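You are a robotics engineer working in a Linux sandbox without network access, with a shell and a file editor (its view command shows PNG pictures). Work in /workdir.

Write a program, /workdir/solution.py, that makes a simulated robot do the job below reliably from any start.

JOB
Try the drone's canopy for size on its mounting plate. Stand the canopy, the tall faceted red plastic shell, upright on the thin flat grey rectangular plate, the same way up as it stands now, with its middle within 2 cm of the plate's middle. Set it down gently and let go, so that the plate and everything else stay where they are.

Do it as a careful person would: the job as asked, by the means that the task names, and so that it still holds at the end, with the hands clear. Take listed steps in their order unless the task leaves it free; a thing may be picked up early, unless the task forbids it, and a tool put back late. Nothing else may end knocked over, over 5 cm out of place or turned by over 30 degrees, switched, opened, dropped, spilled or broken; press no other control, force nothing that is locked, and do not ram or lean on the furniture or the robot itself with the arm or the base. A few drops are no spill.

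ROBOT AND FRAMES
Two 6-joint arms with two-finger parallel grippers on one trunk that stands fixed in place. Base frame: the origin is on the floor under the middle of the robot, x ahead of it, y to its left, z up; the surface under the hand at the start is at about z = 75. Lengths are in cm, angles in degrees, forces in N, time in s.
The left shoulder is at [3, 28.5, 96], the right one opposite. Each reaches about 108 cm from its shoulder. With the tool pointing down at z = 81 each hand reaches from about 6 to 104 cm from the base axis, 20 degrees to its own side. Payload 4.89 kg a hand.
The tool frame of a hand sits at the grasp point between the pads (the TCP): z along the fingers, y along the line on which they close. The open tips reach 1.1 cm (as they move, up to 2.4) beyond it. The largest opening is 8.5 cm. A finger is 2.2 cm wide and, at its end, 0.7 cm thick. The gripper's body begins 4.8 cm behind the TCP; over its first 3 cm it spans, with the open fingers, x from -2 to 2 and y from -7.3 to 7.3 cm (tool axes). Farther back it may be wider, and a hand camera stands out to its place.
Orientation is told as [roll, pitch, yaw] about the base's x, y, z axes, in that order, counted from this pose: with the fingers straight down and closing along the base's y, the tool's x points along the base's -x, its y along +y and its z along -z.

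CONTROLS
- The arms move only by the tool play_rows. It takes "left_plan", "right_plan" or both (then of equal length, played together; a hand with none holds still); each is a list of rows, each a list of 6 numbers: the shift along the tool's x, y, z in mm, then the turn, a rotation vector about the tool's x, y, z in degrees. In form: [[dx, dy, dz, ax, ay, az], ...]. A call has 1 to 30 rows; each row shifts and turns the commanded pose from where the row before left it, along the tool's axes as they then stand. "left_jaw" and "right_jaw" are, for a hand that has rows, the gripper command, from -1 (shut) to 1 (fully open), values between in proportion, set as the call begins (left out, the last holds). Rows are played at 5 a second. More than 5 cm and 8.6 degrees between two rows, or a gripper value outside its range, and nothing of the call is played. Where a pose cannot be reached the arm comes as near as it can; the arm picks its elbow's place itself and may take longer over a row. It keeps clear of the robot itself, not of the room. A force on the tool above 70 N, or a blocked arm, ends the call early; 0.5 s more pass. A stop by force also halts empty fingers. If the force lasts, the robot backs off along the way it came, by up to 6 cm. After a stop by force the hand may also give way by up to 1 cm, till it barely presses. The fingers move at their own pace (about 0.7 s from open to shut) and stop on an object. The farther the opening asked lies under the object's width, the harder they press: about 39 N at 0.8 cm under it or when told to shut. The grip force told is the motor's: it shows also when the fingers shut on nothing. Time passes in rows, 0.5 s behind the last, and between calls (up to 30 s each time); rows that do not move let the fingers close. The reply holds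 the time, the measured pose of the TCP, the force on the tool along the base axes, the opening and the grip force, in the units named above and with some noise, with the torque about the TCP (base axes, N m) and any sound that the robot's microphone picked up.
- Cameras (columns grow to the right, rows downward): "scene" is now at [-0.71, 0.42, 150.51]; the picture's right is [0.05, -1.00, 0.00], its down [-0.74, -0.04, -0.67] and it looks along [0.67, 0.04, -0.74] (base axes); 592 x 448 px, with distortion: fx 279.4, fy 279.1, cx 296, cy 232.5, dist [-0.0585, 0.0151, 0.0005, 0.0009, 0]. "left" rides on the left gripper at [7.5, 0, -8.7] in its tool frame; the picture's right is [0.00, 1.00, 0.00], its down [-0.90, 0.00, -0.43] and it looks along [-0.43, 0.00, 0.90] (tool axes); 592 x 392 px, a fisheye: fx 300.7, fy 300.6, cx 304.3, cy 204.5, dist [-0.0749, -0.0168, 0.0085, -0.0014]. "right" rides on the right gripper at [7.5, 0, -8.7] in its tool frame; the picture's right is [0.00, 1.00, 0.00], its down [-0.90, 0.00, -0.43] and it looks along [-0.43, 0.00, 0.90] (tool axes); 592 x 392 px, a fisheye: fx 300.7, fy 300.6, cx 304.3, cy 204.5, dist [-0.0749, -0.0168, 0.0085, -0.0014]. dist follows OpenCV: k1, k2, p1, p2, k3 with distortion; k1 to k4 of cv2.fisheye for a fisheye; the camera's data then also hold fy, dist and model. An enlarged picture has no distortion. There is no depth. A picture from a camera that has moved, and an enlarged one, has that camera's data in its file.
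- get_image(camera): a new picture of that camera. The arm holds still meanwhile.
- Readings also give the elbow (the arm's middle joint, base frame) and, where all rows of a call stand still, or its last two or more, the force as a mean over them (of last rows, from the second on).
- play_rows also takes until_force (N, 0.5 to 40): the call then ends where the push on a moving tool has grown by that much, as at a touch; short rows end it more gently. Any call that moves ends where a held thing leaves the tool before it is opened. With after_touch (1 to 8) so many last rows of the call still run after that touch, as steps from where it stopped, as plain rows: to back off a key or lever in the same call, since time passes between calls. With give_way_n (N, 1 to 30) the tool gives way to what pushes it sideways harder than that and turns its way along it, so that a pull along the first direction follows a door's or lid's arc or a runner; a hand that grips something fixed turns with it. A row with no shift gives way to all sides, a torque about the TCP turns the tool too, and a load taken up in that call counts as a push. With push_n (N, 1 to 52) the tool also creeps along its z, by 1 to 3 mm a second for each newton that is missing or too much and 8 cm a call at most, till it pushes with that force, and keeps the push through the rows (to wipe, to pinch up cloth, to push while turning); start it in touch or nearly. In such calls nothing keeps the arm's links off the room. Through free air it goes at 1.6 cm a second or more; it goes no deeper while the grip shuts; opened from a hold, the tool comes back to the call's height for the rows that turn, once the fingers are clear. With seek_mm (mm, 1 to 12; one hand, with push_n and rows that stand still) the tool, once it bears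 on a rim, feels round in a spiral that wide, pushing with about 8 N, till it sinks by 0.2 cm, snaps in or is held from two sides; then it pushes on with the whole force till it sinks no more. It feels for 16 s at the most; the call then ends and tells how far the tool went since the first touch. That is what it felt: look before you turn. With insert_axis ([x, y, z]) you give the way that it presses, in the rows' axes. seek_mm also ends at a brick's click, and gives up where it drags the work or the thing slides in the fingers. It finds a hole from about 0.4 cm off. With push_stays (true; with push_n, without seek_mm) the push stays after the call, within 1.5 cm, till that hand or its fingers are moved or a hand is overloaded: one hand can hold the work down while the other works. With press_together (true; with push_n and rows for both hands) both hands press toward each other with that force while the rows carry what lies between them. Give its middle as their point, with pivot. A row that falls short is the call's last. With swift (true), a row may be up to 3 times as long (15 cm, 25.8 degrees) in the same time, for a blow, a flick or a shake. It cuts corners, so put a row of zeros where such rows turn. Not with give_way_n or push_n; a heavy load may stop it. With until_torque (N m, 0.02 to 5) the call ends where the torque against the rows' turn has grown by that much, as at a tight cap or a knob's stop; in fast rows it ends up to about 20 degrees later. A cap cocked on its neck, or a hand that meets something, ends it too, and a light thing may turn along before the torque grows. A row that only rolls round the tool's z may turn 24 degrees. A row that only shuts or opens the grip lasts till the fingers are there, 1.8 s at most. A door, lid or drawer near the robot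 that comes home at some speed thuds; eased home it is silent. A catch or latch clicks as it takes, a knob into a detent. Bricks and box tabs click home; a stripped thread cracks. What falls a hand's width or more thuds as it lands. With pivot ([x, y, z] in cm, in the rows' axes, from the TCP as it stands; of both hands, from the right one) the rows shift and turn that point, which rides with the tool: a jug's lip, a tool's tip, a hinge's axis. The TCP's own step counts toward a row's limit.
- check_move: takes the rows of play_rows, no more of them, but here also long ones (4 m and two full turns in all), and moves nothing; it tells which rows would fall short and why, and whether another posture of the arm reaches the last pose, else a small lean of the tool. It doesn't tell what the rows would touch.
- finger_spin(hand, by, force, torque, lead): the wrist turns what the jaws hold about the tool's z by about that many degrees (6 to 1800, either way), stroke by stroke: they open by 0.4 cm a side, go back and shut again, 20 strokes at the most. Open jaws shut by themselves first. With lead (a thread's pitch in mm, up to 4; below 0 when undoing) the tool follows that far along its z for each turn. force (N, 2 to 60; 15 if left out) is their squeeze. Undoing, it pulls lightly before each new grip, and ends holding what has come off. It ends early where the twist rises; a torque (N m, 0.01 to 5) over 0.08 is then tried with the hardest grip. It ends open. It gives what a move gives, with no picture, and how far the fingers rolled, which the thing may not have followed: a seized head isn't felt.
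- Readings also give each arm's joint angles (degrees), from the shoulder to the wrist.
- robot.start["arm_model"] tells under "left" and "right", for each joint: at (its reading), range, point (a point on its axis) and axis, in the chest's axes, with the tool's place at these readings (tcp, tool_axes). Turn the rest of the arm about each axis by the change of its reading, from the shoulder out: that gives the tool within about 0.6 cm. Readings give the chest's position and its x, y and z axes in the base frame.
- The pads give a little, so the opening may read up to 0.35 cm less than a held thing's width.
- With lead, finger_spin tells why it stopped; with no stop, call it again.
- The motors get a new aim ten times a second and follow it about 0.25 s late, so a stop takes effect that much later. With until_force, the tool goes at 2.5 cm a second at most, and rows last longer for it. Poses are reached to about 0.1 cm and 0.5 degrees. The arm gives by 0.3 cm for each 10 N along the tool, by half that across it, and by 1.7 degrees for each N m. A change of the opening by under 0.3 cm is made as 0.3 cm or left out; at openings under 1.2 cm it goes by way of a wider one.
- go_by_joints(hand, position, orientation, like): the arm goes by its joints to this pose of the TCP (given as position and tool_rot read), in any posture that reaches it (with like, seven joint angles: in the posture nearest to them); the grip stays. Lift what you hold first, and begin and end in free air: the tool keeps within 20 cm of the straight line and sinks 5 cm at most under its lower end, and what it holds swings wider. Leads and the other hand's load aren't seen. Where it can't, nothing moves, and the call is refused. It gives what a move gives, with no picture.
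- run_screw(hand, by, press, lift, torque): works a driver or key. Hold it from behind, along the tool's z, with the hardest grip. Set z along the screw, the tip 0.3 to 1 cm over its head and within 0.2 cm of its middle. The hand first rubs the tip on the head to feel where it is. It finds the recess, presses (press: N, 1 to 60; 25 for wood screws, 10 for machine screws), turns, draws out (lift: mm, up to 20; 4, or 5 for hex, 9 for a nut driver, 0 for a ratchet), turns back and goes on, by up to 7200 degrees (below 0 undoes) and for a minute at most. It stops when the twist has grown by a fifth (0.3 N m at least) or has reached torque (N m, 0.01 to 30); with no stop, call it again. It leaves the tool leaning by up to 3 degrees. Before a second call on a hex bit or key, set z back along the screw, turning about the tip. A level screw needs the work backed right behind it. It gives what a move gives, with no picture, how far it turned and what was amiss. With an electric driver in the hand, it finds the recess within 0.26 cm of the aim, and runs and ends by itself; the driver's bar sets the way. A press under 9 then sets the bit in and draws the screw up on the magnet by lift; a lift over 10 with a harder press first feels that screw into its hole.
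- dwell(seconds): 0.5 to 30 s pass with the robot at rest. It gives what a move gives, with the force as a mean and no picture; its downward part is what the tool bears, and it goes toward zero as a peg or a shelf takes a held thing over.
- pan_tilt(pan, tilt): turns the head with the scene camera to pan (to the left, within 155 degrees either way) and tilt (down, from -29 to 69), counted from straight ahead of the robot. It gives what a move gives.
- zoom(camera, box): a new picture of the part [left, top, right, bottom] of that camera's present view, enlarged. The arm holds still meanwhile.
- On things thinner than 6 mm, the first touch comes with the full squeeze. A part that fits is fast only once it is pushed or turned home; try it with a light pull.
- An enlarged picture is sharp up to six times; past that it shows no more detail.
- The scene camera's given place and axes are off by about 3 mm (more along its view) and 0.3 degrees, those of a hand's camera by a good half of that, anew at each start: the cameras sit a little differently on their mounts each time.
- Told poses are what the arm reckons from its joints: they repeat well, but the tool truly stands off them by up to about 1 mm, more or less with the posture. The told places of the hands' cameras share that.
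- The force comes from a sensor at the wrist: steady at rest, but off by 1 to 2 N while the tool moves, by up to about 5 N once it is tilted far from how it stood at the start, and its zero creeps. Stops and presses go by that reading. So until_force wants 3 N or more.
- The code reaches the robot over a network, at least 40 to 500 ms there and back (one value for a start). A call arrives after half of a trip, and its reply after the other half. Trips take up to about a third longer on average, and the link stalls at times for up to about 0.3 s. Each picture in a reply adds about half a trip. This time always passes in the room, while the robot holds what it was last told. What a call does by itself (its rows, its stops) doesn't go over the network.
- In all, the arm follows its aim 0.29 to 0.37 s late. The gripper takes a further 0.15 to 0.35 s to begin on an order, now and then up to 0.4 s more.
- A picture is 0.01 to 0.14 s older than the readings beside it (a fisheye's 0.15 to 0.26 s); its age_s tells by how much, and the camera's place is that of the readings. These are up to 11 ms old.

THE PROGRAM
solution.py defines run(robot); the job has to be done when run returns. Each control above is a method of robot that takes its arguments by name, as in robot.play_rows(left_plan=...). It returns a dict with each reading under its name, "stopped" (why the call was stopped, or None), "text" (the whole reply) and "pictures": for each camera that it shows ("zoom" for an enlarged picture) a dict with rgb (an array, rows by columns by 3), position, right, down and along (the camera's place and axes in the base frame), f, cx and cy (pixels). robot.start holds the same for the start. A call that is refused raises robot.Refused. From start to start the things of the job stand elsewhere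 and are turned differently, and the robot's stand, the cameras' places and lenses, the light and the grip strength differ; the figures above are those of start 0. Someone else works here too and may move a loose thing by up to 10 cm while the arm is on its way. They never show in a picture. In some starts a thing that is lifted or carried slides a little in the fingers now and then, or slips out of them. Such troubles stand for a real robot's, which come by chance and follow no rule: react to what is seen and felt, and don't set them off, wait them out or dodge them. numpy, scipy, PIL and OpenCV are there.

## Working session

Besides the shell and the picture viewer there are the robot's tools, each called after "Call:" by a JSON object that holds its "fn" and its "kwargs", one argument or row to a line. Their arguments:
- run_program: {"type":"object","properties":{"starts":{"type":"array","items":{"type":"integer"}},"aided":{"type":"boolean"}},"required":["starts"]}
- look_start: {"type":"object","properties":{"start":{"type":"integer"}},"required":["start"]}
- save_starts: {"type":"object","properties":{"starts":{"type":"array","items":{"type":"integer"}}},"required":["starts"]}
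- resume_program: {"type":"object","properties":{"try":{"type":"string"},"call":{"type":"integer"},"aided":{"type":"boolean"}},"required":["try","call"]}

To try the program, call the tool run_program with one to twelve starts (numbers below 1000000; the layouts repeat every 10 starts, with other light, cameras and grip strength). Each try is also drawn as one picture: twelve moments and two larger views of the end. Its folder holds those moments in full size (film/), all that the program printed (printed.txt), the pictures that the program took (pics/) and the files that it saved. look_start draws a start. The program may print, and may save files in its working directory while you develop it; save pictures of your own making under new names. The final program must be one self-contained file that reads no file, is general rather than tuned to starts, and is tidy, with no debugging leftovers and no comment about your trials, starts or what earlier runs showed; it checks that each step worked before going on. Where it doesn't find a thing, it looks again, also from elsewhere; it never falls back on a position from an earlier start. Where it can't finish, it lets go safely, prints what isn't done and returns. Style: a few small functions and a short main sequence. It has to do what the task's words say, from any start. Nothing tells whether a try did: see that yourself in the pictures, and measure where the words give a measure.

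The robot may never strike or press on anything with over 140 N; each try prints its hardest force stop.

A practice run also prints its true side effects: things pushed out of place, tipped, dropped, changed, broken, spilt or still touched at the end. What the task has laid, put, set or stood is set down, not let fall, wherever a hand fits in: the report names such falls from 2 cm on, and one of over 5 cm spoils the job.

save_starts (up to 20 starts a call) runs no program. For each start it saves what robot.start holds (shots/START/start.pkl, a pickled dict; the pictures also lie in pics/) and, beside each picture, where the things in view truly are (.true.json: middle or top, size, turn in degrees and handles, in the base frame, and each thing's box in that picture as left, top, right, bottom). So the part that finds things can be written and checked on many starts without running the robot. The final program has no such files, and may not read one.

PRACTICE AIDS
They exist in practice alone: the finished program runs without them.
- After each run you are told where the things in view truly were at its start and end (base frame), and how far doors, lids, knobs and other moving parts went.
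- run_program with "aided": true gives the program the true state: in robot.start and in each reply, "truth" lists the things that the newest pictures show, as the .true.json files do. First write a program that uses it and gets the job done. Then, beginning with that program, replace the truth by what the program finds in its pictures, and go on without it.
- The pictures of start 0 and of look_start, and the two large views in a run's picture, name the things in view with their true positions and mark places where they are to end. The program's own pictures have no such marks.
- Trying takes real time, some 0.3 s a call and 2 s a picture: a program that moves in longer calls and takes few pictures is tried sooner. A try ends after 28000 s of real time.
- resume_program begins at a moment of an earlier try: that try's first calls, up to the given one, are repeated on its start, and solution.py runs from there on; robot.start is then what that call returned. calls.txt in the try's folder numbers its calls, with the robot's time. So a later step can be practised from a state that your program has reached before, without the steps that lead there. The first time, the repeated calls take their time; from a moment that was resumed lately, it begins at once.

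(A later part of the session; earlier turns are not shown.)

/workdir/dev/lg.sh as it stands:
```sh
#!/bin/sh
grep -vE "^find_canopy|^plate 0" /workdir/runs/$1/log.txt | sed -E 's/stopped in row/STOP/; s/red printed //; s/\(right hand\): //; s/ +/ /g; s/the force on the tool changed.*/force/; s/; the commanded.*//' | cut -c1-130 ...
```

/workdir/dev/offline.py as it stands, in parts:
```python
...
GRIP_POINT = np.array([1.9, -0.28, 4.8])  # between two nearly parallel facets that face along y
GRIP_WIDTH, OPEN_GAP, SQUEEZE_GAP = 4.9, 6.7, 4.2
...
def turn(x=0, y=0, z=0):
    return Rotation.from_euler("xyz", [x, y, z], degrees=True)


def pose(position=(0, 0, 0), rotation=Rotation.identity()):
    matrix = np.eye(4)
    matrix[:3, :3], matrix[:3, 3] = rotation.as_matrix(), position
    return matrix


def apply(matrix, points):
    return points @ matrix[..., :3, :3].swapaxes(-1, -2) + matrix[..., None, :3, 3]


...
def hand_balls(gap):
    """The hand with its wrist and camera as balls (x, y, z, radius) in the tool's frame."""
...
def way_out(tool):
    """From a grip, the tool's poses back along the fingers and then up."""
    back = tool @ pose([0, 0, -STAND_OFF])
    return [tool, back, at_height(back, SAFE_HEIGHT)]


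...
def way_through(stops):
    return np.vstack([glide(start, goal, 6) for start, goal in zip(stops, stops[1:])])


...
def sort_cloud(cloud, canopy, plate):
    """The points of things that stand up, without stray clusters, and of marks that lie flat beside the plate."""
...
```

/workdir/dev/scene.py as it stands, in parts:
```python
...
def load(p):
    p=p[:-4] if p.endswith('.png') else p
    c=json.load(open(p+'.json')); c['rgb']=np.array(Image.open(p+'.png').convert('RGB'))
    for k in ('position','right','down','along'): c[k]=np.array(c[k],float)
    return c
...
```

```bash
cd /workdir; for s in 11 8; do echo $s; grep -E "^glimpse|PRINT|quadcopter|STOP|stopped" runs/013_start$s/log.txt | cut -c1-110 | head -24; done; echo; dev/lg.sh 013_start13 1,100 | grep -vE "^stands_on"
```

```text
11
glimpse 0.97 [91.94 -5.03 76.15]
glimpse 0.95 [92.15 -4.99 76.15]
glimpse 0.78 [92.04 -5.3  76.15]
PRINT Looking again: the plate is not seen where it was.
  50 t 115.50 [103.0, -2.24, 80.22] F [2.7, 0.8, 1.5] gap 4.63 20.10 stopped in row 16 (right hand): the force
glimpse 0.97 [91.76 -5.1  76.15]
glimpse 0.96 [92.05 -4.99 76.15]
glimpse 0.80 [92.16 -5.29 76.15]
  96 t 224.10 [93.32, -3.61, 80.98] F [2.2, 0.1, 3.2] gap 4.56 17.80 stopped in row 8 (right hand): the force 
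PRINT Done: the canopy stands on the plate.
8
glimpse 0.98 [86.36 -5.17 75.85]
glimpse 0.95 [86.65 -5.06 75.85]
glimpse 0.74 [86.6  -5.43 75.85]
PRINT Looking again: the plate is not seen where it was.
  52 t 106.50 [97.77, -2.25, 80.95] F [-1.0, 0.0, 1.6] gap 4.56 17.70 stopped in row 15 (right hand): the forc
glimpse 0.98 [86.33 -5.18 75.85]
glimpse 0.94 [86.62 -5.07 75.85]
glimpse 0.63 [86.54 -5.53 75.85]
PRINT Looking again: the plate is not seen where it was.
  107 t 215.80 [98.29, -1.72, 80.45] F [-0.7, -1.0, 1.1] gap 4.56 18.60 stopped in row 15 (right hand): the fo
glimpse 0.98 [86.37 -5.15 75.85]
glimpse 0.97 [86.66 -5.07 75.85]
glimpse 0.74 [86.63 -5.33 75.85]
PRINT Looking again: the plate is not seen where it was.
  158 t 317.90 [98.01, -1.99, 79.95] F [-0.5, -0.6, 1.1] gap 4.67 17.40 stopped in row 15 (right hand): the fo
glimpse 0.97 [86.25 -5.14 76.  ]
glimpse 0.96 [86.47 -5.09 76.  ]
glimpse 0.73 [86.41 -5.43 76.  ]
PRINT Looking again: the plate is not seen where it was.
  209 t 424.80 [97.99, -2.03, 79.83] F [-0.2, -0.3, 0.9] gap 4.73 18.50 stopped in row 16 (right hand): the fo
glimpse 0.98 [86.3  -5.18 75.85]
glimpse 0.96 [86.59 -5.07 75.85]
glimpse 0.71 [86.54 -5.44 75.85]
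PRINT Looking again: the plate is not seen where it was.

glimpse 0.97 [ 86.71 -10.64 76. ]
grip [ 1.9 -0.28 4.8 ] [180. -43. 0.] [96.04 -8.5 75.21] [ 0.3 0.6 44.8] [0.26 1.09]
route 38.64 1 -3.00 9 0.55 1.13 off [-1.13 -0.3 ] 54.83
 24 t 80.20 [93.46, -11.65, 86.65] F [0.1, -0.2, 3.1] gap 6.73 0.10 
track 0.98 [96.08 -8.54 75.21] [ 0.3 0.6 45. ] 0.06
 26 t 85.00 [97.61, -7.33, 79.99] F [-0.3, 0.0, 2.9] gap 6.73 0.10 
track 0.89 [96.07 -8.58 75.21] [ 0.3 0.6 44.8] 0.08
 28 t 87.80 [97.61, -7.34, 79.95] F [-0.3, 0.0, 3.7] gap 4.72 17.40 
track 0.89 [96.16 -8.53 75.31] [-0.3 -0.3 44.7] 0.20
glimpse 0.97 [ 86.92 -10.59 76. ]
 32 t 90.30 [97.64, -7.3, 81.64] F [0.1, 0.0, 2.0] gap 4.72 18.00 
 truth 32 canopy [96.2, -8.4, 81.4] -90.00 1
track 0.82 [96.13 -8.53 77.05] [ 0. 0.8 44.7] 0.04
 34 t 92.50 [95.72, -5.36, 82.13] F [-0.7, 0.0, 3.7] gap 4.12 0.10 STOP 7 the held thing left the tool
 truth 34 canopy [94.3, -6.1, 79.7] -81.00 0
PRINT Looking again: STOP 7 the held thing left the tool
 35 t 95.00 [95.7, -5.35, 82.14] F [-0.3, -0.1, 3.3] gap 6.73 0.10 
 36 t 99.50 [91.84, -10.63, 88.34] F [-0.1, 0.0, 3.0] gap 6.73 0.10 
glimpse 0.97 [ 86.53 -10.63 76.15]
grip [ 1.9 -0.28 4.8 ] [180. -52. 0.] [94.08 -6.2 75.21] [ 0.6 0.5 53. ] [0.03 1.29]
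route 39.38 1 -2.00 5 0.49 1.50 off [-0.99 -0.33] 57.99
 59 t 168.10 [91.34, -10.49, 85.64] F [-0.6, 0.3, 3.4] gap 6.73 0.00 
track 0.98 [94.13 -6.24 75.21] [ 0.6 0.5 53.6] 0.10
 61 t 172.90 [95.43, -4.84, 79.88] F [-0.7, -0.1, 3.5] gap 6.73 0.00 
track 0.95 [94.19 -6.27 75.21] [ 0.6 0.5 54.1] 0.20
 63 t 175.70 [95.43, -4.84, 79.88] F [-0.5, -0.1, 3.6] gap 4.69 17.30 
track 0.96 [94.19 -6.25 75.29] [-0.3 0.1 54.8] 0.25
glimpse 0.97 [ 86.75 -10.59 76.15]
 67 t 178.30 [95.53, -4.84, 81.67] F [-0.5, 0.5, 2.7] gap 4.69 17.30 
 truth 67 canopy [94.3, -6.0, 81.5] -82.00 1
 truth 67 grey mounting plate [87.7, -10.1, 75.8] -140.00 5
track 0.91 [94.13 -6.16 77.09] [ 0.9 0.8 52.7] 0.06
 69 t 180.70 [93.0, -3.86, 82.27] F [-0.6, 0.3, 3.1] gap 4.65 16.50 
 truth 69 canopy [91.7, -5.1, 81.7] -81.00 6
 truth 69 grey mounting plate [85.9, -10.0, 76.3] -129.00 13
track 0.92 [91.39 -4.84 77.28] [ 5.5 -3.6 54.9] 0.40
 71 t 182.10 [93.19, -3.77, 82.42] F [-1.1, 0.3, 3.2] gap 4.65 16.80 
 truth 71 canopy [91.9, -5.0, 81.9] -82.00 5
track 0.77 [91.6 -4.76 77.52] [ 4.7 -3. 54.2] 0.13
 73 t 184.70 [90.44, -5.25, 82.36] F [-0.6, 0.3, 3.1] gap 4.65 16.10 
 truth 73 canopy [89.1, -6.5, 81.9] -80.00 6
 truth 73 grey mounting plate [86.0, -10.0, 75.8] -130.00 6
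track 0.89 [88.83 -6.25 77.44] [ 5.2 -3.1 55.3] 0.06
 75 t 187.30 [87.8, -6.84, 82.4] F [-1.2, 0.2, 2.9] gap 4.65 16.60 
 truth 75 canopy [86.5, -8.1, 81.9] -79.00 5
track 0.78 [86.42 -7.68 77.47] [ 4.7 -5.3 56.5] 0.29
glimpse 0.77 [86.56 -9.07 76.15]
 79 t 189.20 [87.71, -6.82, 82.39] F [-1.0, 0.4, 3.2] gap 4.65 16.40 
track 0.77 [86.21 -7.83 77.51] [ 5. -3.3 57.1] 0.05
 81 t 191.90 [90.33, -5.34, 82.36] F [-1.1, 0.4, 3.4] gap 4.65 16.70 
 truth 81 canopy [89.0, -6.6, 81.9] -80.00 4
track 0.92 [88.68 -6.53 77.49] [ 4.8 -1. 56. ] 0.28
 83 t 194.50 [93.19, -3.78, 82.39] F [-1.0, 0.0, 3.1] gap 4.65 16.20 
 truth 83 canopy [91.8, -5.0, 81.9] -82.00 6
track 0.79 [91.51 -4.81 77.44] [ 5.5 -2.2 53.7] 0.11
 85 t 196.90 [95.61, -4.78, 82.05] F [-1.0, 0.2, 2.9] gap 4.65 17.00 
 truth 85 canopy [94.2, -6.1, 81.7] -83.00 1
track 0.98 [94.16 -6.17 77.22] [ 0.1 -0.1 52.8] 0.15
PRINT Looking again: the plate is not seen where it was.
 87 t 200.80 [95.62, -4.79, 80.38] F [-0.7, 0.0, 3.0] gap 4.65 16.00 STOP 15 force
 truth 87 canopy [94.3, -6.1, 80.0] -83.00 1
 88 t 203.30 [95.62, -4.79, 80.39] F [-0.7, 0.0, 3.1] gap 6.73 0.00 
 truth 88 canopy [94.6, -6.1, 79.7] -79.00 0
 89 t 207.80 [91.25, -10.23, 86.1] F [-0.4, 0.2, 3.2] gap 6.73 0.00 
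glimpse 0.95 [ 85.09 -10.69 76. ]
grip [ 1.9 -0.28 4.8 ] [180. -52. 0.] [94.38 -6.14 75.2 ] [ 0.7 0.5 55.7] [0.02 1.38]
route 35.39 1 -1.50 9 0.58 1.50 off [ 0.25 -0.33] 55.71
 112 t 274.90 [91.85, -10.55, 85.52] F [-0.9, 0.2, 3.2] gap 6.73 0.00 
track 0.99 [94.42 -6.19 75.2 ] [ 0.7 0.5 56.2] 0.09
 114 t 279.70 [95.66, -4.71, 80.04] F [-1.4, -0.5, 3.2] gap 6.73 0.10 
track 0.91 [94.47 -6.23 75.2 ] [ 0.7 0.5 56.7] 0.18
 116 t 282.70 [95.66, -4.71, 80.05] F [-1.2, -0.3, 3.3] gap 4.65 17.90 
track 0.95 [94.38 -6.18 75.27] [ 0.2 0.3 57.1] 0.19
glimpse 0.95 [ 85.21 -10.53 76. ]
 120 t 285.20 [95.73, -4.7, 81.75] F [-1.0, -0.1, 2.7] gap 4.65 18.60 
 truth 120 canopy [94.5, -6.0, 81.4] -79.00 0
track 0.95 [94.4 -6.07 77. ] [ 0.8 0.2 55.9] 0.08
 122 t 287.50 [93.58, -4.12, 82.48] F [-1.4, -0.2, 3.0] gap 4.65 18.20 
 truth 122 canopy [92.3, -5.3, 82.0] -79.00 10
track 0.89 [91.83 -4.78 77.61] [ 9.6 -4.7 56.3] 0.16
 124 t 290.40 [90.84, -5.55, 82.5] F [-1.1, 0.4, 3.2] gap 4.65 18.10 
 truth 124 canopy [89.6, -6.8, 82.0] -80.00 10
track 0.87 [89.19 -6.1 77.63] [ 8.7 -6. 55.3] 0.09
 126 t 293.00 [88.01, -7.07, 82.48] F [-1.2, 0.1, 3.5] gap 4.19 0.00 STOP 7 the held thing left the tool
 truth 126 canopy [90.4, -1.9, 79.2] -52.00 75
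 truth 126 grey mounting plate [85.8, -9.9, 75.8] -129.00 6
PRINT Looking again: STOP 7 the held thing left the tool
 127 t 295.50 [87.98, -7.07, 82.48] F [-1.1, 0.3, 3.3] gap 6.67 0.10 
 truth 127 canopy [91.0, -1.8, 79.1] -46.00 81
 128 t 300.00 [84.24, -13.64, 87.31] F [-0.9, 0.3, 3.5] gap 6.67 0.10 
PRINT Looking again: the canopy is not seen clearly.
PRINT Looking again: the canopy is not seen clearly.
PRINT Looking again: the canopy is not seen clearly.
PRINT Not done: the canopy is not seen to stand on the plate.
cpu 329.13
```

```bash
cd /workdir
dev/lg.sh 013_start8 1,400 | grep -E "^grip|^route|^ [0-9]+ t|PRINT|quad" | awk '/^ [0-9]+ t/{gsub(/[][,]/,""); if ($8^2+$9^2+$10^2>9 || $12!=g) print; g=$12; next} {print}' | head -60; cd dev; python3 - <<'EOF'
from offline import *
import glob
for f in sorted(glob.glob('/tmp/s_01[12]*.npz')):
    d=np.load(f); c=d['c']; st,fl=sort_cloud(d['cl'],c,d['p']); T=cKDTree(st); o=f[7:-4]
    for t in (40,43,46,49,52,55):
        b=hand_balls(OPEN_GAP); h=(T.query(apply(way_through(way_out(c@pose(GRIP_POINT,turn(180,-t)))),b[:,:3]))[0]-b[:,3]).min(0)
        o+=f' | {t}: '+' '.join(f'{h[k]:.1f}@{k}' for k in np.argsort(h)[:1])+f' body {h[22:].min():.1f}@{22+h[22:].argmin()}'
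    print(o)
EOF
```

```text
grip [ 1.9 -0.28 4.8 ] [180. -43. 0.] [96.42 -3.45 75.07] [ 0.1 0.3 44.9] [0.33 1.25]
route 42.51 1 -3.00 9 0.51 0.92 off [-0.66 0.38] 59.89
 24 t 75.30 93.77 -6.55 86.52 F -0.6 -0.5 0.2 gap 6.72 0.10 
 28 t 82.60 97.98 -2.28 79.82 F -1.1 -0.3 0.3 gap 4.67 17.60 
 32 t 85.40 97.91 -2.06 81.51 F -1.1 -0.4 -0.4 gap 4.56 18.00 
PRINT Looking again: the plate is not seen where it was.
 53 t 108.90 97.77 -2.25 80.95 F -0.6 -0.3 0.5 gap 6.72 0.00 
grip [ 1.9 -0.28 4.8 ] [180. -43. 0.] [96.48 -3.41 75.08] [ 0.4 0.3 45.1] [0.34 1.07]
route 48.82 1 -3.00 9 0.45 1.01 off [-1.16 -0.62] 60.07
 81 t 189.60 98.08 -2.36 79.91 F -1.1 -1.0 0.3 gap 4.73 17.80 
 89 t 196.90 91.8 -0.38 82.44 F 0.1 -0.6 -0.6 gap 4.61 15.90 
 99 t 205.60 91.98 -0.26 82.73 F -0.9 -0.7 -0.4 gap 4.56 18.10 
PRINT Looking again: the plate is not seen where it was.
 108 t 218.40 98.29 -1.72 80.45 F -0.9 -1.4 0.3 gap 6.77 0.10 
grip [ 1.9 -0.28 4.8 ] [180. -43. 0.] [96.46 -3.33 75.1 ] [ 0.2 0.4 44.4] [0.42 1.15]
route 39.49 1 -3.00 9 0.56 1.31 off [-1.1 -0.2] 54.38
 136 t 294.70 98.03 -2.13 79.97 F -1.4 -1.3 0.3 gap 4.67 17.80 
PRINT Looking again: the plate is not seen where it was.
 159 t 320.30 98.01 -1.99 79.96 F -0.8 -0.9 0.5 gap 6.77 0.00 
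grip [ 1.9 -0.28 4.8 ] [180. -43. 0.] [96.48 -3.3 75.06] [ 0.2 0.6 44. ] [0.22 1.3 ]
route 39.51 1 -3.00 9 0.48 0.88 off [-1.2 -0.4] 49.04
 187 t 401.50 98.08 -2.18 79.82 F -1.5 -1.2 0.3 gap 4.73 18.20 
PRINT Looking again: the plate is not seen where it was.
 210 t 427.10 97.99 -2.03 79.83 F -0.6 -0.7 0.1 gap 6.72 0.10 
grip [ 1.9 -0.28 4.8 ] [180. -43. 0.] [96.47 -3.29 75.05] [ 0.2 0.5 44.1] [0.42 1.16]
route 38.41 1 -3.00 9 0.56 1.30 off [-1.21 -0.38] 54.09
 238 t 517.30 97.99 -2.15 79.83 F -0.8 -0.9 0.2 gap 4.73 17.70 
PRINT Looking again: the plate is not seen where it was.
 265 t 546.20 97.99 -1.97 79.83 F -0.5 -0.8 0.6 gap 6.68 0.00 
PRINT Not done: the canopy is not seen to stand on the plate.
011_start10 | 40: 0.5@6 body 1.1@29 | 43: 0.5@6 body 1.4@29 | 46: 0.4@6 body 1.7@29 | 49: 0.3@6 body 1.6@23 | 52: 0.2@6 body 1.2@23 | 55: 0.1@6 body 0.9@23
011_start11 | 40: 0.5@6 body 1.2@29 | 43: 0.4@6 body 1.5@29 | 46: 0.3@6 body 1.8@29 | 49: 0.2@6 body 1.6@23 | 52: 0.1@6 body 1.2@23 | 55: -0.0@6 body 0.8@23
011_start12 | 40: 0.4@6 body 0.9@29 | 43: 0.3@6 body 1.2@29 | 46: 0.1@6 body 1.6@29 | 49: 0.0@6 body 2.0@29 | 52: -0.1@6 body 2.0@23 | 55: -0.2@6 body 1.6@23
011_start13 | 40: 0.3@6 body 0.9@29 | 43: 0.3@6 body 1.2@29 | 46: 0.2@6 body 1.6@29 | 49: 0.1@6 body 1.5@23 | 52: 0.1@6 body 1.2@23 | 55: 0.0@6 body 0.8@23
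012_start11 | 40: 0.4@6 body 1.1@29 | 43: 0.3@6 body 1.4@29 | 46: 0.2@6 body 1.7@29 | 49: 0.1@6 body 1.6@23 | 52: 0.0@6 body 1.2@23 | 55: -0.0@6 body 0.8@23
012_start12 | 40: 0.4@6 body 1.1@29 | 43: 0.3@6 body 1.5@29 | 46: 0.2@6 body 1.9@29 | 49: 0.1@6 body 2.3@29 | 52: -0.0@6 body 2.2@23 | 55: -0.1@6 body 1.8@23
012_start13 | 40: 0.4@6 body 1.0@29 | 43: 0.4@6 body 1.4@29 | 46: 0.3@6 body 1.9@29 | 49: 0.2@6 body 1.6@23 | 52: 0.2@6 body 1.2@23 | 55: 0.1@6 body 0.8@23
012_start8 | 40: 0.5@6 body 1.1@29 | 43: 0.4@6 body 1.4@29 | 46: 0.3@6 body 1.6@29 | 49: 0.2@6 body 1.5@23 | 52: 0.1@6 body 1.1@23 | 55: 0.0@6 body 0.7@23
```

```bash
cd /workdir; wc -l dev/core.py; cat dev/build.sh; cat dev/lg.sh
```

```text
636 dev/core.py
#!/bin/sh
# dev: core + logging shim ; final: core without NOTE lines
cd /workdir
if [ "$1" = final ]; then grep -v '^ *NOTE(' dev/core.py > solution.py; else cat dev/core.py dev/shim.py > solution.py; fi
cat dev/core.py dev/shim.py > dev/offline.py
#!/bin/sh
grep -vE "^find_canopy|^plate 0" /workdir/runs/$1/log.txt | sed -E 's/stopped in row/STOP/; s/red printed //; s/\(right hand\): //; s/ +/ /g; s/the force on the tool changed.*/force/; s/; the commanded.*//' | cut -c1-130 | sed -n "${2:-1,60}p"
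```

```bash
cd /workdir; sed -n 1,420p dev/core.py
```

```text
"""Stand the red canopy upright on the grey mounting plate (cm, degrees, base frame)."""
import itertools

import cv2
import numpy as np
from numpy.linalg import inv, norm
from scipy.optimize import least_squares
from scipy.spatial import ConvexHull, cKDTree
from scipy.spatial.transform import Rotation

TABLE = 75.0
SAFE_HEIGHT = TABLE + 24
PLATE_SIZE = np.array([6.0, 4.4])
# The canopy in its own frame, whose origin lies on its foot, right under its middle.
CORNERS = np.array([[4.28, 0.18, 9.35], [3.21, -1.99, 9.36], [-0.28, -2.35, 6.3],
                    [3.85, 1.87, 4.97], [-2.64, 2.69, 0.0], [-3.6, -2.11, 1.16],
                    [-2.2, -3.03, 0.03], [2.53, -2.8, 0.15], [1.99, 1.72, 0.02]])
SHELL = ConvexHull(CORNERS)
FOOT = CORNERS[CORNERS[:, 2] < 0.5]
MIDDLE = np.array([0.0, 0.0, 4.7])
CENTROID = np.array([0.8, -0.5, 3.1])
GRIP_POINT = np.array([1.9, -0.28, 4.8])  # between two nearly parallel facets that face along y
GRIP_WIDTH, OPEN_GAP, SQUEEZE_GAP = 4.9, 6.7, 4.2
STAND_OFF = 9.0
# How freely the canopy may move: one row for each likely step in (x, y, z, roll, pitch, yaw), turns as cm at 4 cm.
ANY_WAY = 5 * np.eye(6)
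STANDING = ANY_WAY[[0, 1, 5]]
BETWEEN_PADS = np.diag([0.7, 0.15, 0.7, 0.15, 0.5, 0.2])
ATTEMPTS = 6


class Trouble(Exception):
    """A step did not work; the message tells what was seen or felt."""


# ---------------------------------------------------------------- poses and cameras

def turn(x=0, y=0, z=0):
    return Rotation.from_euler("xyz", [x, y, z], degrees=True)


def pose(position=(0, 0, 0), rotation=Rotation.identity()):
    matrix = np.eye(4)
    matrix[:3, :3], matrix[:3, 3] = rotation.as_matrix(), position
    return matrix


def apply(matrix, points):
    return points @ matrix[..., :3, :3].swapaxes(-1, -2) + matrix[..., None, :3, 3]


def at_height(matrix, z):
    return pose([0, 0, z - matrix[2, 3]]) @ matrix


def heading(matrix):
    return np.degrees(np.arctan2(matrix[1, 0], matrix[0, 0]))


def glide(start, goal, steps):
    """Evenly spaced poses on the straight way from start to goal, both included."""
    shares = np.linspace(0, 1, steps + 1)[:, None]
    swing = Rotation.from_matrix(goal[:3, :3] @ start[:3, :3].T).as_rotvec()
    poses = start + shares[..., None] * (goal - start)
    poses[:, :3, :3] = Rotation.from_rotvec(shares * swing).as_matrix() @ start[:3, :3]
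    return poses


def camera_axes(cam):
    return np.array([cam["right"], cam["down"], cam["along"]], float)


def on_hand(cam):
    return cam.get("model") == "fisheye"


def intrinsics(cam):
    matrix = np.array([[cam["f"], 0, cam["cx"]], [0, cam.get("fy", cam["f"]), cam["cy"]], [0, 0, 1]])
    return matrix, np.array(cam.get("dist", np.zeros(4)), float)


def project(cam, points):
    local = (points.reshape(-1, 1, 3) - cam["position"]) @ camera_axes(cam).T
    local[..., 2] = np.maximum(local[..., 2], 0.1)
    lens = cv2.fisheye if on_hand(cam) else cv2
    pixels = lens.projectPoints(local, np.zeros(3), np.zeros(3), *intrinsics(cam))[0]
    return pixels.reshape(points.shape[:-1] + (2,))


def unproject(cam, pixels):
    """Pixels as points of the camera's plane at unit distance."""
    lens = cv2.fisheye if on_hand(cam) else cv2
    return lens.undistortPoints(np.array(pixels, float).reshape(-1, 1, 2), *intrinsics(cam))


def point_at(cam, pixel, z):
    ray = np.append(unproject(cam, pixel), 1) @ camera_axes(cam)
    return cam["position"] + ray * (z - cam["position"][2]) / min(ray[2], -0.01)


def picture(robot, camera):
    return robot.get_image(camera=camera)["pictures"][camera]


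def zoom_on(robot, camera, point):
    cam, size = picture(robot, camera), np.array([100, 76])
    corner = np.clip(project(cam, point) - size / 2, 0, cam["rgb"].shape[1::-1] - size).astype(int)
    return robot.zoom(camera=camera, box=[*corner.tolist(), *(corner + size).tolist()])["pictures"]["zoom"]


def level_view(cam, centre, step, size):
    """Log colours on a level square (rows along x, columns along y), and where the picture shows it."""
    offsets = (np.mgrid[:size, :size].transpose(1, 2, 0) - size / 2) * step
    pixels = project(cam, np.dstack([offsets, np.zeros((size, size))]) + centre).astype(np.float32)
    shown = ((pixels > 2) & (pixels < np.array(cam["rgb"].shape[1::-1]) - 3)).all(-1)
    if on_hand(cam):
        across, down = np.moveaxis((pixels - [cam["cx"], cam["cy"]]) / cam["f"], -1, 0)
        fingers = (down > 0.55) | (down > 0.1) & (abs(across) > 0.24)
        shown &= (np.hypot(across, down) < 0.93) & ~fingers
    colours = cv2.remap(cam["rgb"], pixels, None, cv2.INTER_CUBIC).astype(np.float32)
    return np.log(cv2.GaussianBlur(colours, (0, 0), 0.7) + 25), shown[..., None]


# ---------------------------------------------------------------- seeing the canopy

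def red_patches(cam):
    """Outlines of the most saturated red patches, the largest first."""
    rgb = cv2.GaussianBlur(cam["rgb"].astype(np.float32), (0, 0), 0.8)
    redness = (rgb[..., 0] - rgb[..., 1:].max(-1)) / (rgb[..., 0] + 10)
    level = max(0.45, 0.68 * cv2.erode(redness, np.ones((5, 5))).max())
    mask = cv2.morphologyEx((redness > level).astype(np.uint8), cv2.MORPH_OPEN, np.ones((3, 3)))
    outlines = cv2.findContours(mask, cv2.RETR_EXTERNAL, cv2.CHAIN_APPROX_NONE)[0]
    return [o[:, 0] for o in sorted(outlines, key=cv2.contourArea, reverse=True) if len(o) > 25]


def patch_edges(cam, outline):
    """Pixels on a patch's rim and ridges, but none at the hand's palm or its soft shadow."""
    rgb = cam["rgb"].astype(np.float32)
    region = cv2.dilate(cv2.fillPoly(np.zeros(rgb.shape[:2], np.uint8), [outline], 1), np.ones((7, 7)))
    fine, coarse = (np.array(np.gradient(cv2.GaussianBlur(rgb, (0, 0), blur), axis=(1, 0))) for blur in (1.3, 4))
    if on_hand(cam):
        region[int(cam["cy"] + 0.52 * cam["f"]):] = 0
        region &= norm(fine, axis=(0, 3)) > 1.7 * norm(coarse, axis=(0, 3))
    pixels = np.argwhere(cv2.Canny(*np.int16(fine * 100), 170, 300, L2gradient=True) * region)[:, ::-1]
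    return pixels[::max(1, len(pixels) // 150)]


def edges_near(cams, point):
    """For each picture that has one, the edges of the largest red patch close to the point."""
    found = []
    for cam in cams:
        pixel, reach = tuple(project(cam, point)), 3 * cam["f"] / norm(point - cam["position"])
        near = [o for o in red_patches(cam) if cv2.pointPolygonTest(o, pixel, True) > -reach]
        pixels = patch_edges(cam, near[0]) if near else []
        if len(pixels) > 30:
            found.append((cam, unproject(cam, pixels)))
    return found


def edge_gaps(canopy, edges):
    """How far each edge point lies from the nearest edge that the canopy would show."""
    gaps = []
    for cam, points in edges:
        local = (apply(canopy, CORNERS) - cam["position"]) @ camera_axes(cam).T
        facing = SHELL.equations @ inv(canopy) @ [*cam["position"], 1] > 0
        triangles = (local[:, :2] / np.maximum(local[:, 2:], 0.5))[SHELL.simplices[facing]]
        starts, spans = triangles.reshape(-1, 2), (np.roll(triangles, 1, 1) - triangles).reshape(-1, 2)
        along = np.clip(((points - starts) * spans).sum(-1) / (spans ** 2).sum(-1), 0, 1)
        apart = norm(points - starts - along[..., None] * spans, axis=-1)
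        gaps.append(apart.min(1, initial=1) * norm(local.mean(0)))
    return np.concatenate(gaps)


def fit_canopy(guess, edges, freedom):
    """The share of the edges that the best pose near the guess explains, and that pose."""
    def moved(values):
        change = values @ freedom
        return guess @ pose(CENTROID + change[:3], Rotation.from_rotvec(change[3:] / 4)) @ pose(-CENTROID)

    def misfit(values, scale):
        return np.r_[np.sqrt(np.log1p((edge_gaps(moved(values), edges) / scale) ** 2)), 3 * values]

    if not edges:
        return 0.0, guess
    values = np.zeros(len(freedom))
    for scale in (0.4, 0.08):
        values = least_squares(misfit, values, args=(scale,), max_nfev=25).x
    return np.mean(edge_gaps(moved(values), edges) < 0.2), moved(values)


def filled(canopy, edges):
    """How much of the canopy's outline the edges enclose, on average over the pictures."""
    def area(points):
        return cv2.contourArea(cv2.convexHull(np.float32(points)))

    return np.mean([area(points) / area(unproject(cam, project(cam, apply(canopy, CORNERS)))) for cam, points in edges])


def find_canopy(cams):
    """The pose of the standing canopy in these pictures, or None."""
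    for outline in red_patches(cams[-1])[:3]:
        centre = point_at(cams[-1], outline.mean(0), TABLE + CENTROID[2])
        edges = edges_near(cams, centre)
        guesses = [pose(centre, turn(z=yaw)) @ pose(-CENTROID) for yaw in range(0, 360, 30)]
        share, canopy = max((fit_canopy(guess, edges, STANDING) for guess in guesses), key=lambda fit: fit[0])
        if len(edges) > 1:
            share, canopy = fit_canopy(canopy, edges, ANY_WAY)
        NOTE("find_canopy", share, len(edges), filled(canopy, edges) if edges else 0, canopy)
        if share > 0.75 and 2 * len(edges) > len(cams) and filled(canopy, edges) > 0.6:
            return canopy
    return None


def track_canopy(cam, expected, freedom):
    """The canopy's pose in a picture, and how far its corners are from where they were expected."""
    share, canopy = fit_canopy(expected, edges_near([cam], apply(expected, CENTROID)[0]), freedom)
    NOTE("track", share, canopy, norm(apply(canopy - expected, CORNERS), axis=1).max())
    if share < 0.5:
        raise Trouble("the canopy is not seen where it should be")
    return canopy, norm(apply(canopy - expected, CORNERS), axis=1).max()


# ---------------------------------------------------------------- seeing the plate

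def edge_field(cams, centre, size):
    """Mean edge direction over the pictures, on a level square with 1 mm pixels."""
    total, count = 0, 0
    for cam in cams:
        colours, shown = level_view(cam, centre, 0.1, size)
        slope = np.dstack(np.gradient(cv2.GaussianBlur(colours.mean(-1), (0, 0), 1.0)))
        total += shown * slope / np.sqrt((slope ** 2).sum(-1, keepdims=True) + 0.03 ** 2)
        count += shown
    return np.float32(total / np.maximum(count, min(2, len(cams))))


def whole_plate(ends, flanks, face):
    return (np.mean(ends + flanks, 0) + np.min(ends + flanks, 0)) / 2 - face


def plate_corner(ends, flanks, face):
    return np.minimum(np.max(ends, 0), np.max(flanks, 0))


def match_plate(cams, centre, size, heights, yaws, rate=whole_plate):
    """Score, middle and yaw of the plate-sized rectangle whose edges and plain face rate best."""
    long, wide = (PLATE_SIZE * 5).round().astype(int)
    matches = []
    for z in heights:
        field = edge_field(cams, [*centre[:2], z], size)
        for yaw in yaws:
            axes = np.float32(turn(z=yaw).as_matrix()[:2, :2])
            turned = cv2.warpAffine(field, cv2.getRotationMatrix2D((size / 2, size / 2), -yaw, 1), (size, size)) @ axes
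            ends = abs(cv2.blur(turned[..., 0], (2 * wide - 3, 1)))
            flanks = abs(cv2.blur(turned[..., 1], (1, 2 * long - 3)))
            face = cv2.blur(norm(turned, axis=-1), (2 * wide - 9, 2 * long - 9))
            score = rate([np.roll(ends, s, 0) for s in (long, -long)], [np.roll(flanks, s, 1) for s in (wide, -wide)], face)
            score = score[long + 4:-long - 4, long + 4:-long - 4]
            peak = np.unravel_index(score.argmax(), score.shape) - np.array(score.shape) / 2
            matches.append((score.max(), np.append(centre[:2] + axes @ peak * 0.1, z), yaw))
    return max(matches, key=lambda match: match[0])


def find_plate(cams, centre):
    """The pose of the plate's top, if the pictures show the whole plate, else None."""
    _, middle, yaw = match_plate(cams, centre, 560, [TABLE + 0.3, TABLE + 1.0], range(0, 180, 4))
    score, middle, yaw = match_plate(cams, middle, 110, TABLE + np.arange(-0.4, 2.1, 0.15), range(yaw - 4, yaw + 5))
    NOTE("plate", score, middle, yaw)
    return pose(middle + [0, 0, 0.2], turn(z=yaw)) if score > 0.3 else None


def glimpse_plate(robot, plate):
    """Where the head sees the plate's middle, even with the hand over it; None if it is not near this pose."""
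    middle, yaw = plate[:3, 3], heading(plate)
    cam = zoom_on(robot, "scene", middle)
    score, seen, _ = match_plate([cam], middle, 108, middle[2:], yaw + np.arange(-2, 4), plate_corner)
    NOTE("glimpse", score, seen)
    return seen if score > 0.8 else None


# ---------------------------------------------------------------- seeing what is in the way

def sweep_edges(view, others, heights):
    """The edge points of one levelled view, each at the height where the other views agree with it."""
    def patches(image, cells):
        values = cv2.remap(image, np.float32(cells), None, cv2.INTER_LINEAR).reshape(len(cells), -1)
        return values / np.sqrt(np.einsum("ij,ij->i", values, values) + 0.0075)[:, None]

    origin, detail, edges, focal = view
    middle = len(detail) / 2
    cells = np.float32(edges[:, None, ::-1] + np.mgrid[-2:3, -2:3].reshape(2, -1).T)
    own, scores = patches(detail, cells), []
    for z in heights:
        matches = []
        for place, image, _, _ in others:
            scale = float((origin[2] - z) / (place[2] - z))
            shift = middle * (1 - scale) + focal * (origin - place)[1::-1] / (place[2] - z)
            matches.append(np.einsum("ij,ij->i", own, patches(image, cells * scale + np.float32(shift))))
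        scores.append(np.sort(matches, 0)[1:].mean(0))
    z, best = heights[np.argmax(scores, 0)], np.max(scores, 0)
    rival = np.where(abs(heights[:, None] - z) > 1.3, scores, 0).max(0)
    points = np.c_[origin[:2] + (edges - middle) / focal * (origin[2] - z)[:, None], z]
    return points[(best > 0.4) & (rival < best - 0.1)]


def edge_cloud(cams, canopy, focal=280, size=560):
    """Points on the edges of the things around the canopy that several views confirm."""
    views = []
    for cam in cams:
        origin = cam["position"]
        colours, shown = level_view(cam, origin - [0, 0, 1], 1 / focal, size)
        rays = apply(canopy, CENTROID + 1.12 * (CORNERS - CENTROID)) - origin
        outline = cv2.convexHull(np.int32(size / 2 - focal * rays[:, 1::-1] / rays[:, 2:]))
        edges = cv2.Canny(np.uint8((colours - 3.2) * 100), 20, 40, L2gradient=True) * shown[..., 0]
        edges = np.argwhere(cv2.fillConvexPoly(edges, outline, 0))[::2]
        views.append((origin, (colours - cv2.GaussianBlur(colours, (0, 0), 2.5)) * shown, edges, focal))
    heights = np.arange(TABLE - 1, SAFE_HEIGHT, 0.25)
    clouds = [sweep_edges(view, views[:i] + views[i + 1:], heights) for i, view in enumerate(views)]
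    points = np.vstack(clouds)
    points = points[sum(cKDTree(cloud).query(points)[0] < 0.35 for cloud in clouds) >= 3]
    return points[cKDTree(points).query(points, 14)[0][:, -1] < 1.2]


# ---------------------------------------------------------------- planning the way

def hand_balls(gap):
    """The hand with its wrist and camera as balls (x, y, z, radius) in the tool's frame."""
    finger = [(x, gap / 2 + 0.5, z, 0.75) for x in (-0.45, 0.45) for z in (1.3, 0.2, -1)]
    finger += [(0, gap / 2 + 1.4, -2.4, 1.4), (0, gap / 2 + 1.9, -4.2, 1.5),
               (0, 3.5, -6, 1.9), (0, 5.8, -6.3, 1.3), (0, 5.8, -8.3, 1.3)]
    body = [(0, 0, -7, 2.2), (0, 0, -10.5, 4), (0, 0, -14, 4), (0, 0, -18, 4.3), (0, 0, -22, 4.3),
            (0, 0, -25, 6), (-9, 0, -24, 8), (7.5, 0, -8.7, 2.4)]
    return np.vstack([finger, np.multiply(finger, [1, -1, 1, 1]), body])


def canopy_gaps(canopy, points):
    """How far the points lie outside the canopy."""
    planes = SHELL.equations @ inv(canopy)
    return (planes[..., :3] @ points.T + planes[..., 3:]).max(-2)


def way_out(tool):
    """From a grip, the tool's poses back along the fingers and then up."""
    back = tool @ pose([0, 0, -STAND_OFF])
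    return [tool, back, at_height(back, SAFE_HEIGHT)]


def least(gaps):
    """The smallest gap along the last axis, with little weight on single stray points."""
    return np.sort(gaps)[..., :6].mean(-1) if gaps.shape[-1] else np.inf


def shortfall(gaps, wanted):
    return (np.maximum(wanted - gaps, 0) ** 2).sum()


def way_through(stops):
    return np.vstack([glide(start, goal, 6) for start, goal in zip(stops, stops[1:])])


def hand_room(tools, gap, obstacles):
    balls = hand_balls(gap)
    return (obstacles.query(apply(tools, balls[:, :3]))[0] - balls[:, 3]).min()


def leaning(canopy, roll, pitch=0):
    return canopy @ pose(GRIP_POINT, turn(roll, pitch)) @ pose(-GRIP_POINT)


def foot_at(canopy, z):
    return pose([0, 0, z - apply(canopy, CORNERS)[:, 2].min()]) @ canopy


def sort_cloud(cloud, canopy, plate):
    """The points of things that stand up, without stray clusters, and of marks that lie flat beside the plate."""
    cloud = cloud[canopy_gaps(canopy, cloud) > np.interp(cloud[:, 2] - canopy[2, 3], [2, 9], [0.5, 1.9])]
    local = apply(inv(plate), cloud)
    standing = cloud[local[:, 2] > 1]
    standing = standing[cKDTree(standing).query(standing, 60)[0][:, -1] < 3]
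    flat = cloud[(local[:, 2] <= 1) & ((abs(local[:, :2]) - PLATE_SIZE / 2).max(1) > 0.45)]
    return standing, flat[cKDTree(standing[:, :2]).query(flat[:, :2])[0] > 1.5]


def plan_landing(canopy, plate, standing, flat):
    """The canopy's pose on the plate: clear of what stands near and of whatever may lie flat beside it."""
    standing, flat = (apply(inv(plate), points[norm(points - plate[:3, 3], axis=1) < 8]) for points in (standing, flat))
    flat[:, 2] = 1
    steps = np.arange(-1.4, 1.41, 0.1)
    shifts = [pose([x, y, 0]) for x in steps for y in steps if np.hypot(x, y) < 1.35]
    spins = [pose(rotation=turn(z=heading(canopy) - heading(plate) + yaw)) for yaw in range(-30, 31, 5)]

    def cost(landing):
        overhang = shortfall(PLATE_SIZE / 2 - abs(apply(landing, FOOT)[:, :2]), 0)
        return (overhang + 150 * shortfall(least(canopy_gaps(landing, standing)), 0.2)
                + 6 * shortfall(least(canopy_gaps(landing, flat)), 1.5))

    return plate @ min((shift @ spin for shift in shifts for spin in spins), key=cost)


def plan_grip(canopy, landing, obstacles):
    """The tool's pose on the canopy, and the canopy's pose as the closing fingers will lean it."""
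    def rooms(grip, start):
        return np.array([hand_room(way_through(way_out(end @ grip)), OPEN_GAP, obstacles) for end in (start, landing)])

    plans = [(shortfall(rooms(grip, start), 0.7) + abs(roll) / 12 + (tilt - 43) / 100, grip, start)
             for tilt in (43, 46, 49, 52) for grip in [pose(GRIP_POINT, turn(180, -tilt))]
             for roll in (0, 7, -7, 10, -10, 13, -13) for start in [leaning(canopy, roll)]]
    _, grip, start = min(plans, key=lambda plan: plan[0])
    NOTE("grip", grip, start, rooms(grip, start))
    if rooms(grip, start).min() < -0.4:
        raise Trouble("the hand has no room to take the canopy")
    return grip, start


def make_route(start, landing, plate, lift, bow, lean):
    """The canopy's poses: up, across in a bow with its top leaning aside, and down from the landing's roomy side."""
    height = max(start[2, 3], landing[2, 3]) + lift
    over = foot_at(pose(0.6 * (landing - plate)[:3, 3]) @ landing, height)
    aside = np.cross([0, 0, 1], (over - start)[:3, 3])
    midway = [pose(at[:3, 3] + bow * aside / max(norm(aside), 4), turn(z=heading(at))) for at in glide(start, over, 6)]
    midway = [foot_at(leaning(midway[i], lean, -0.6 * abs(lean)), height) for i in (1, 3, 5)]
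```

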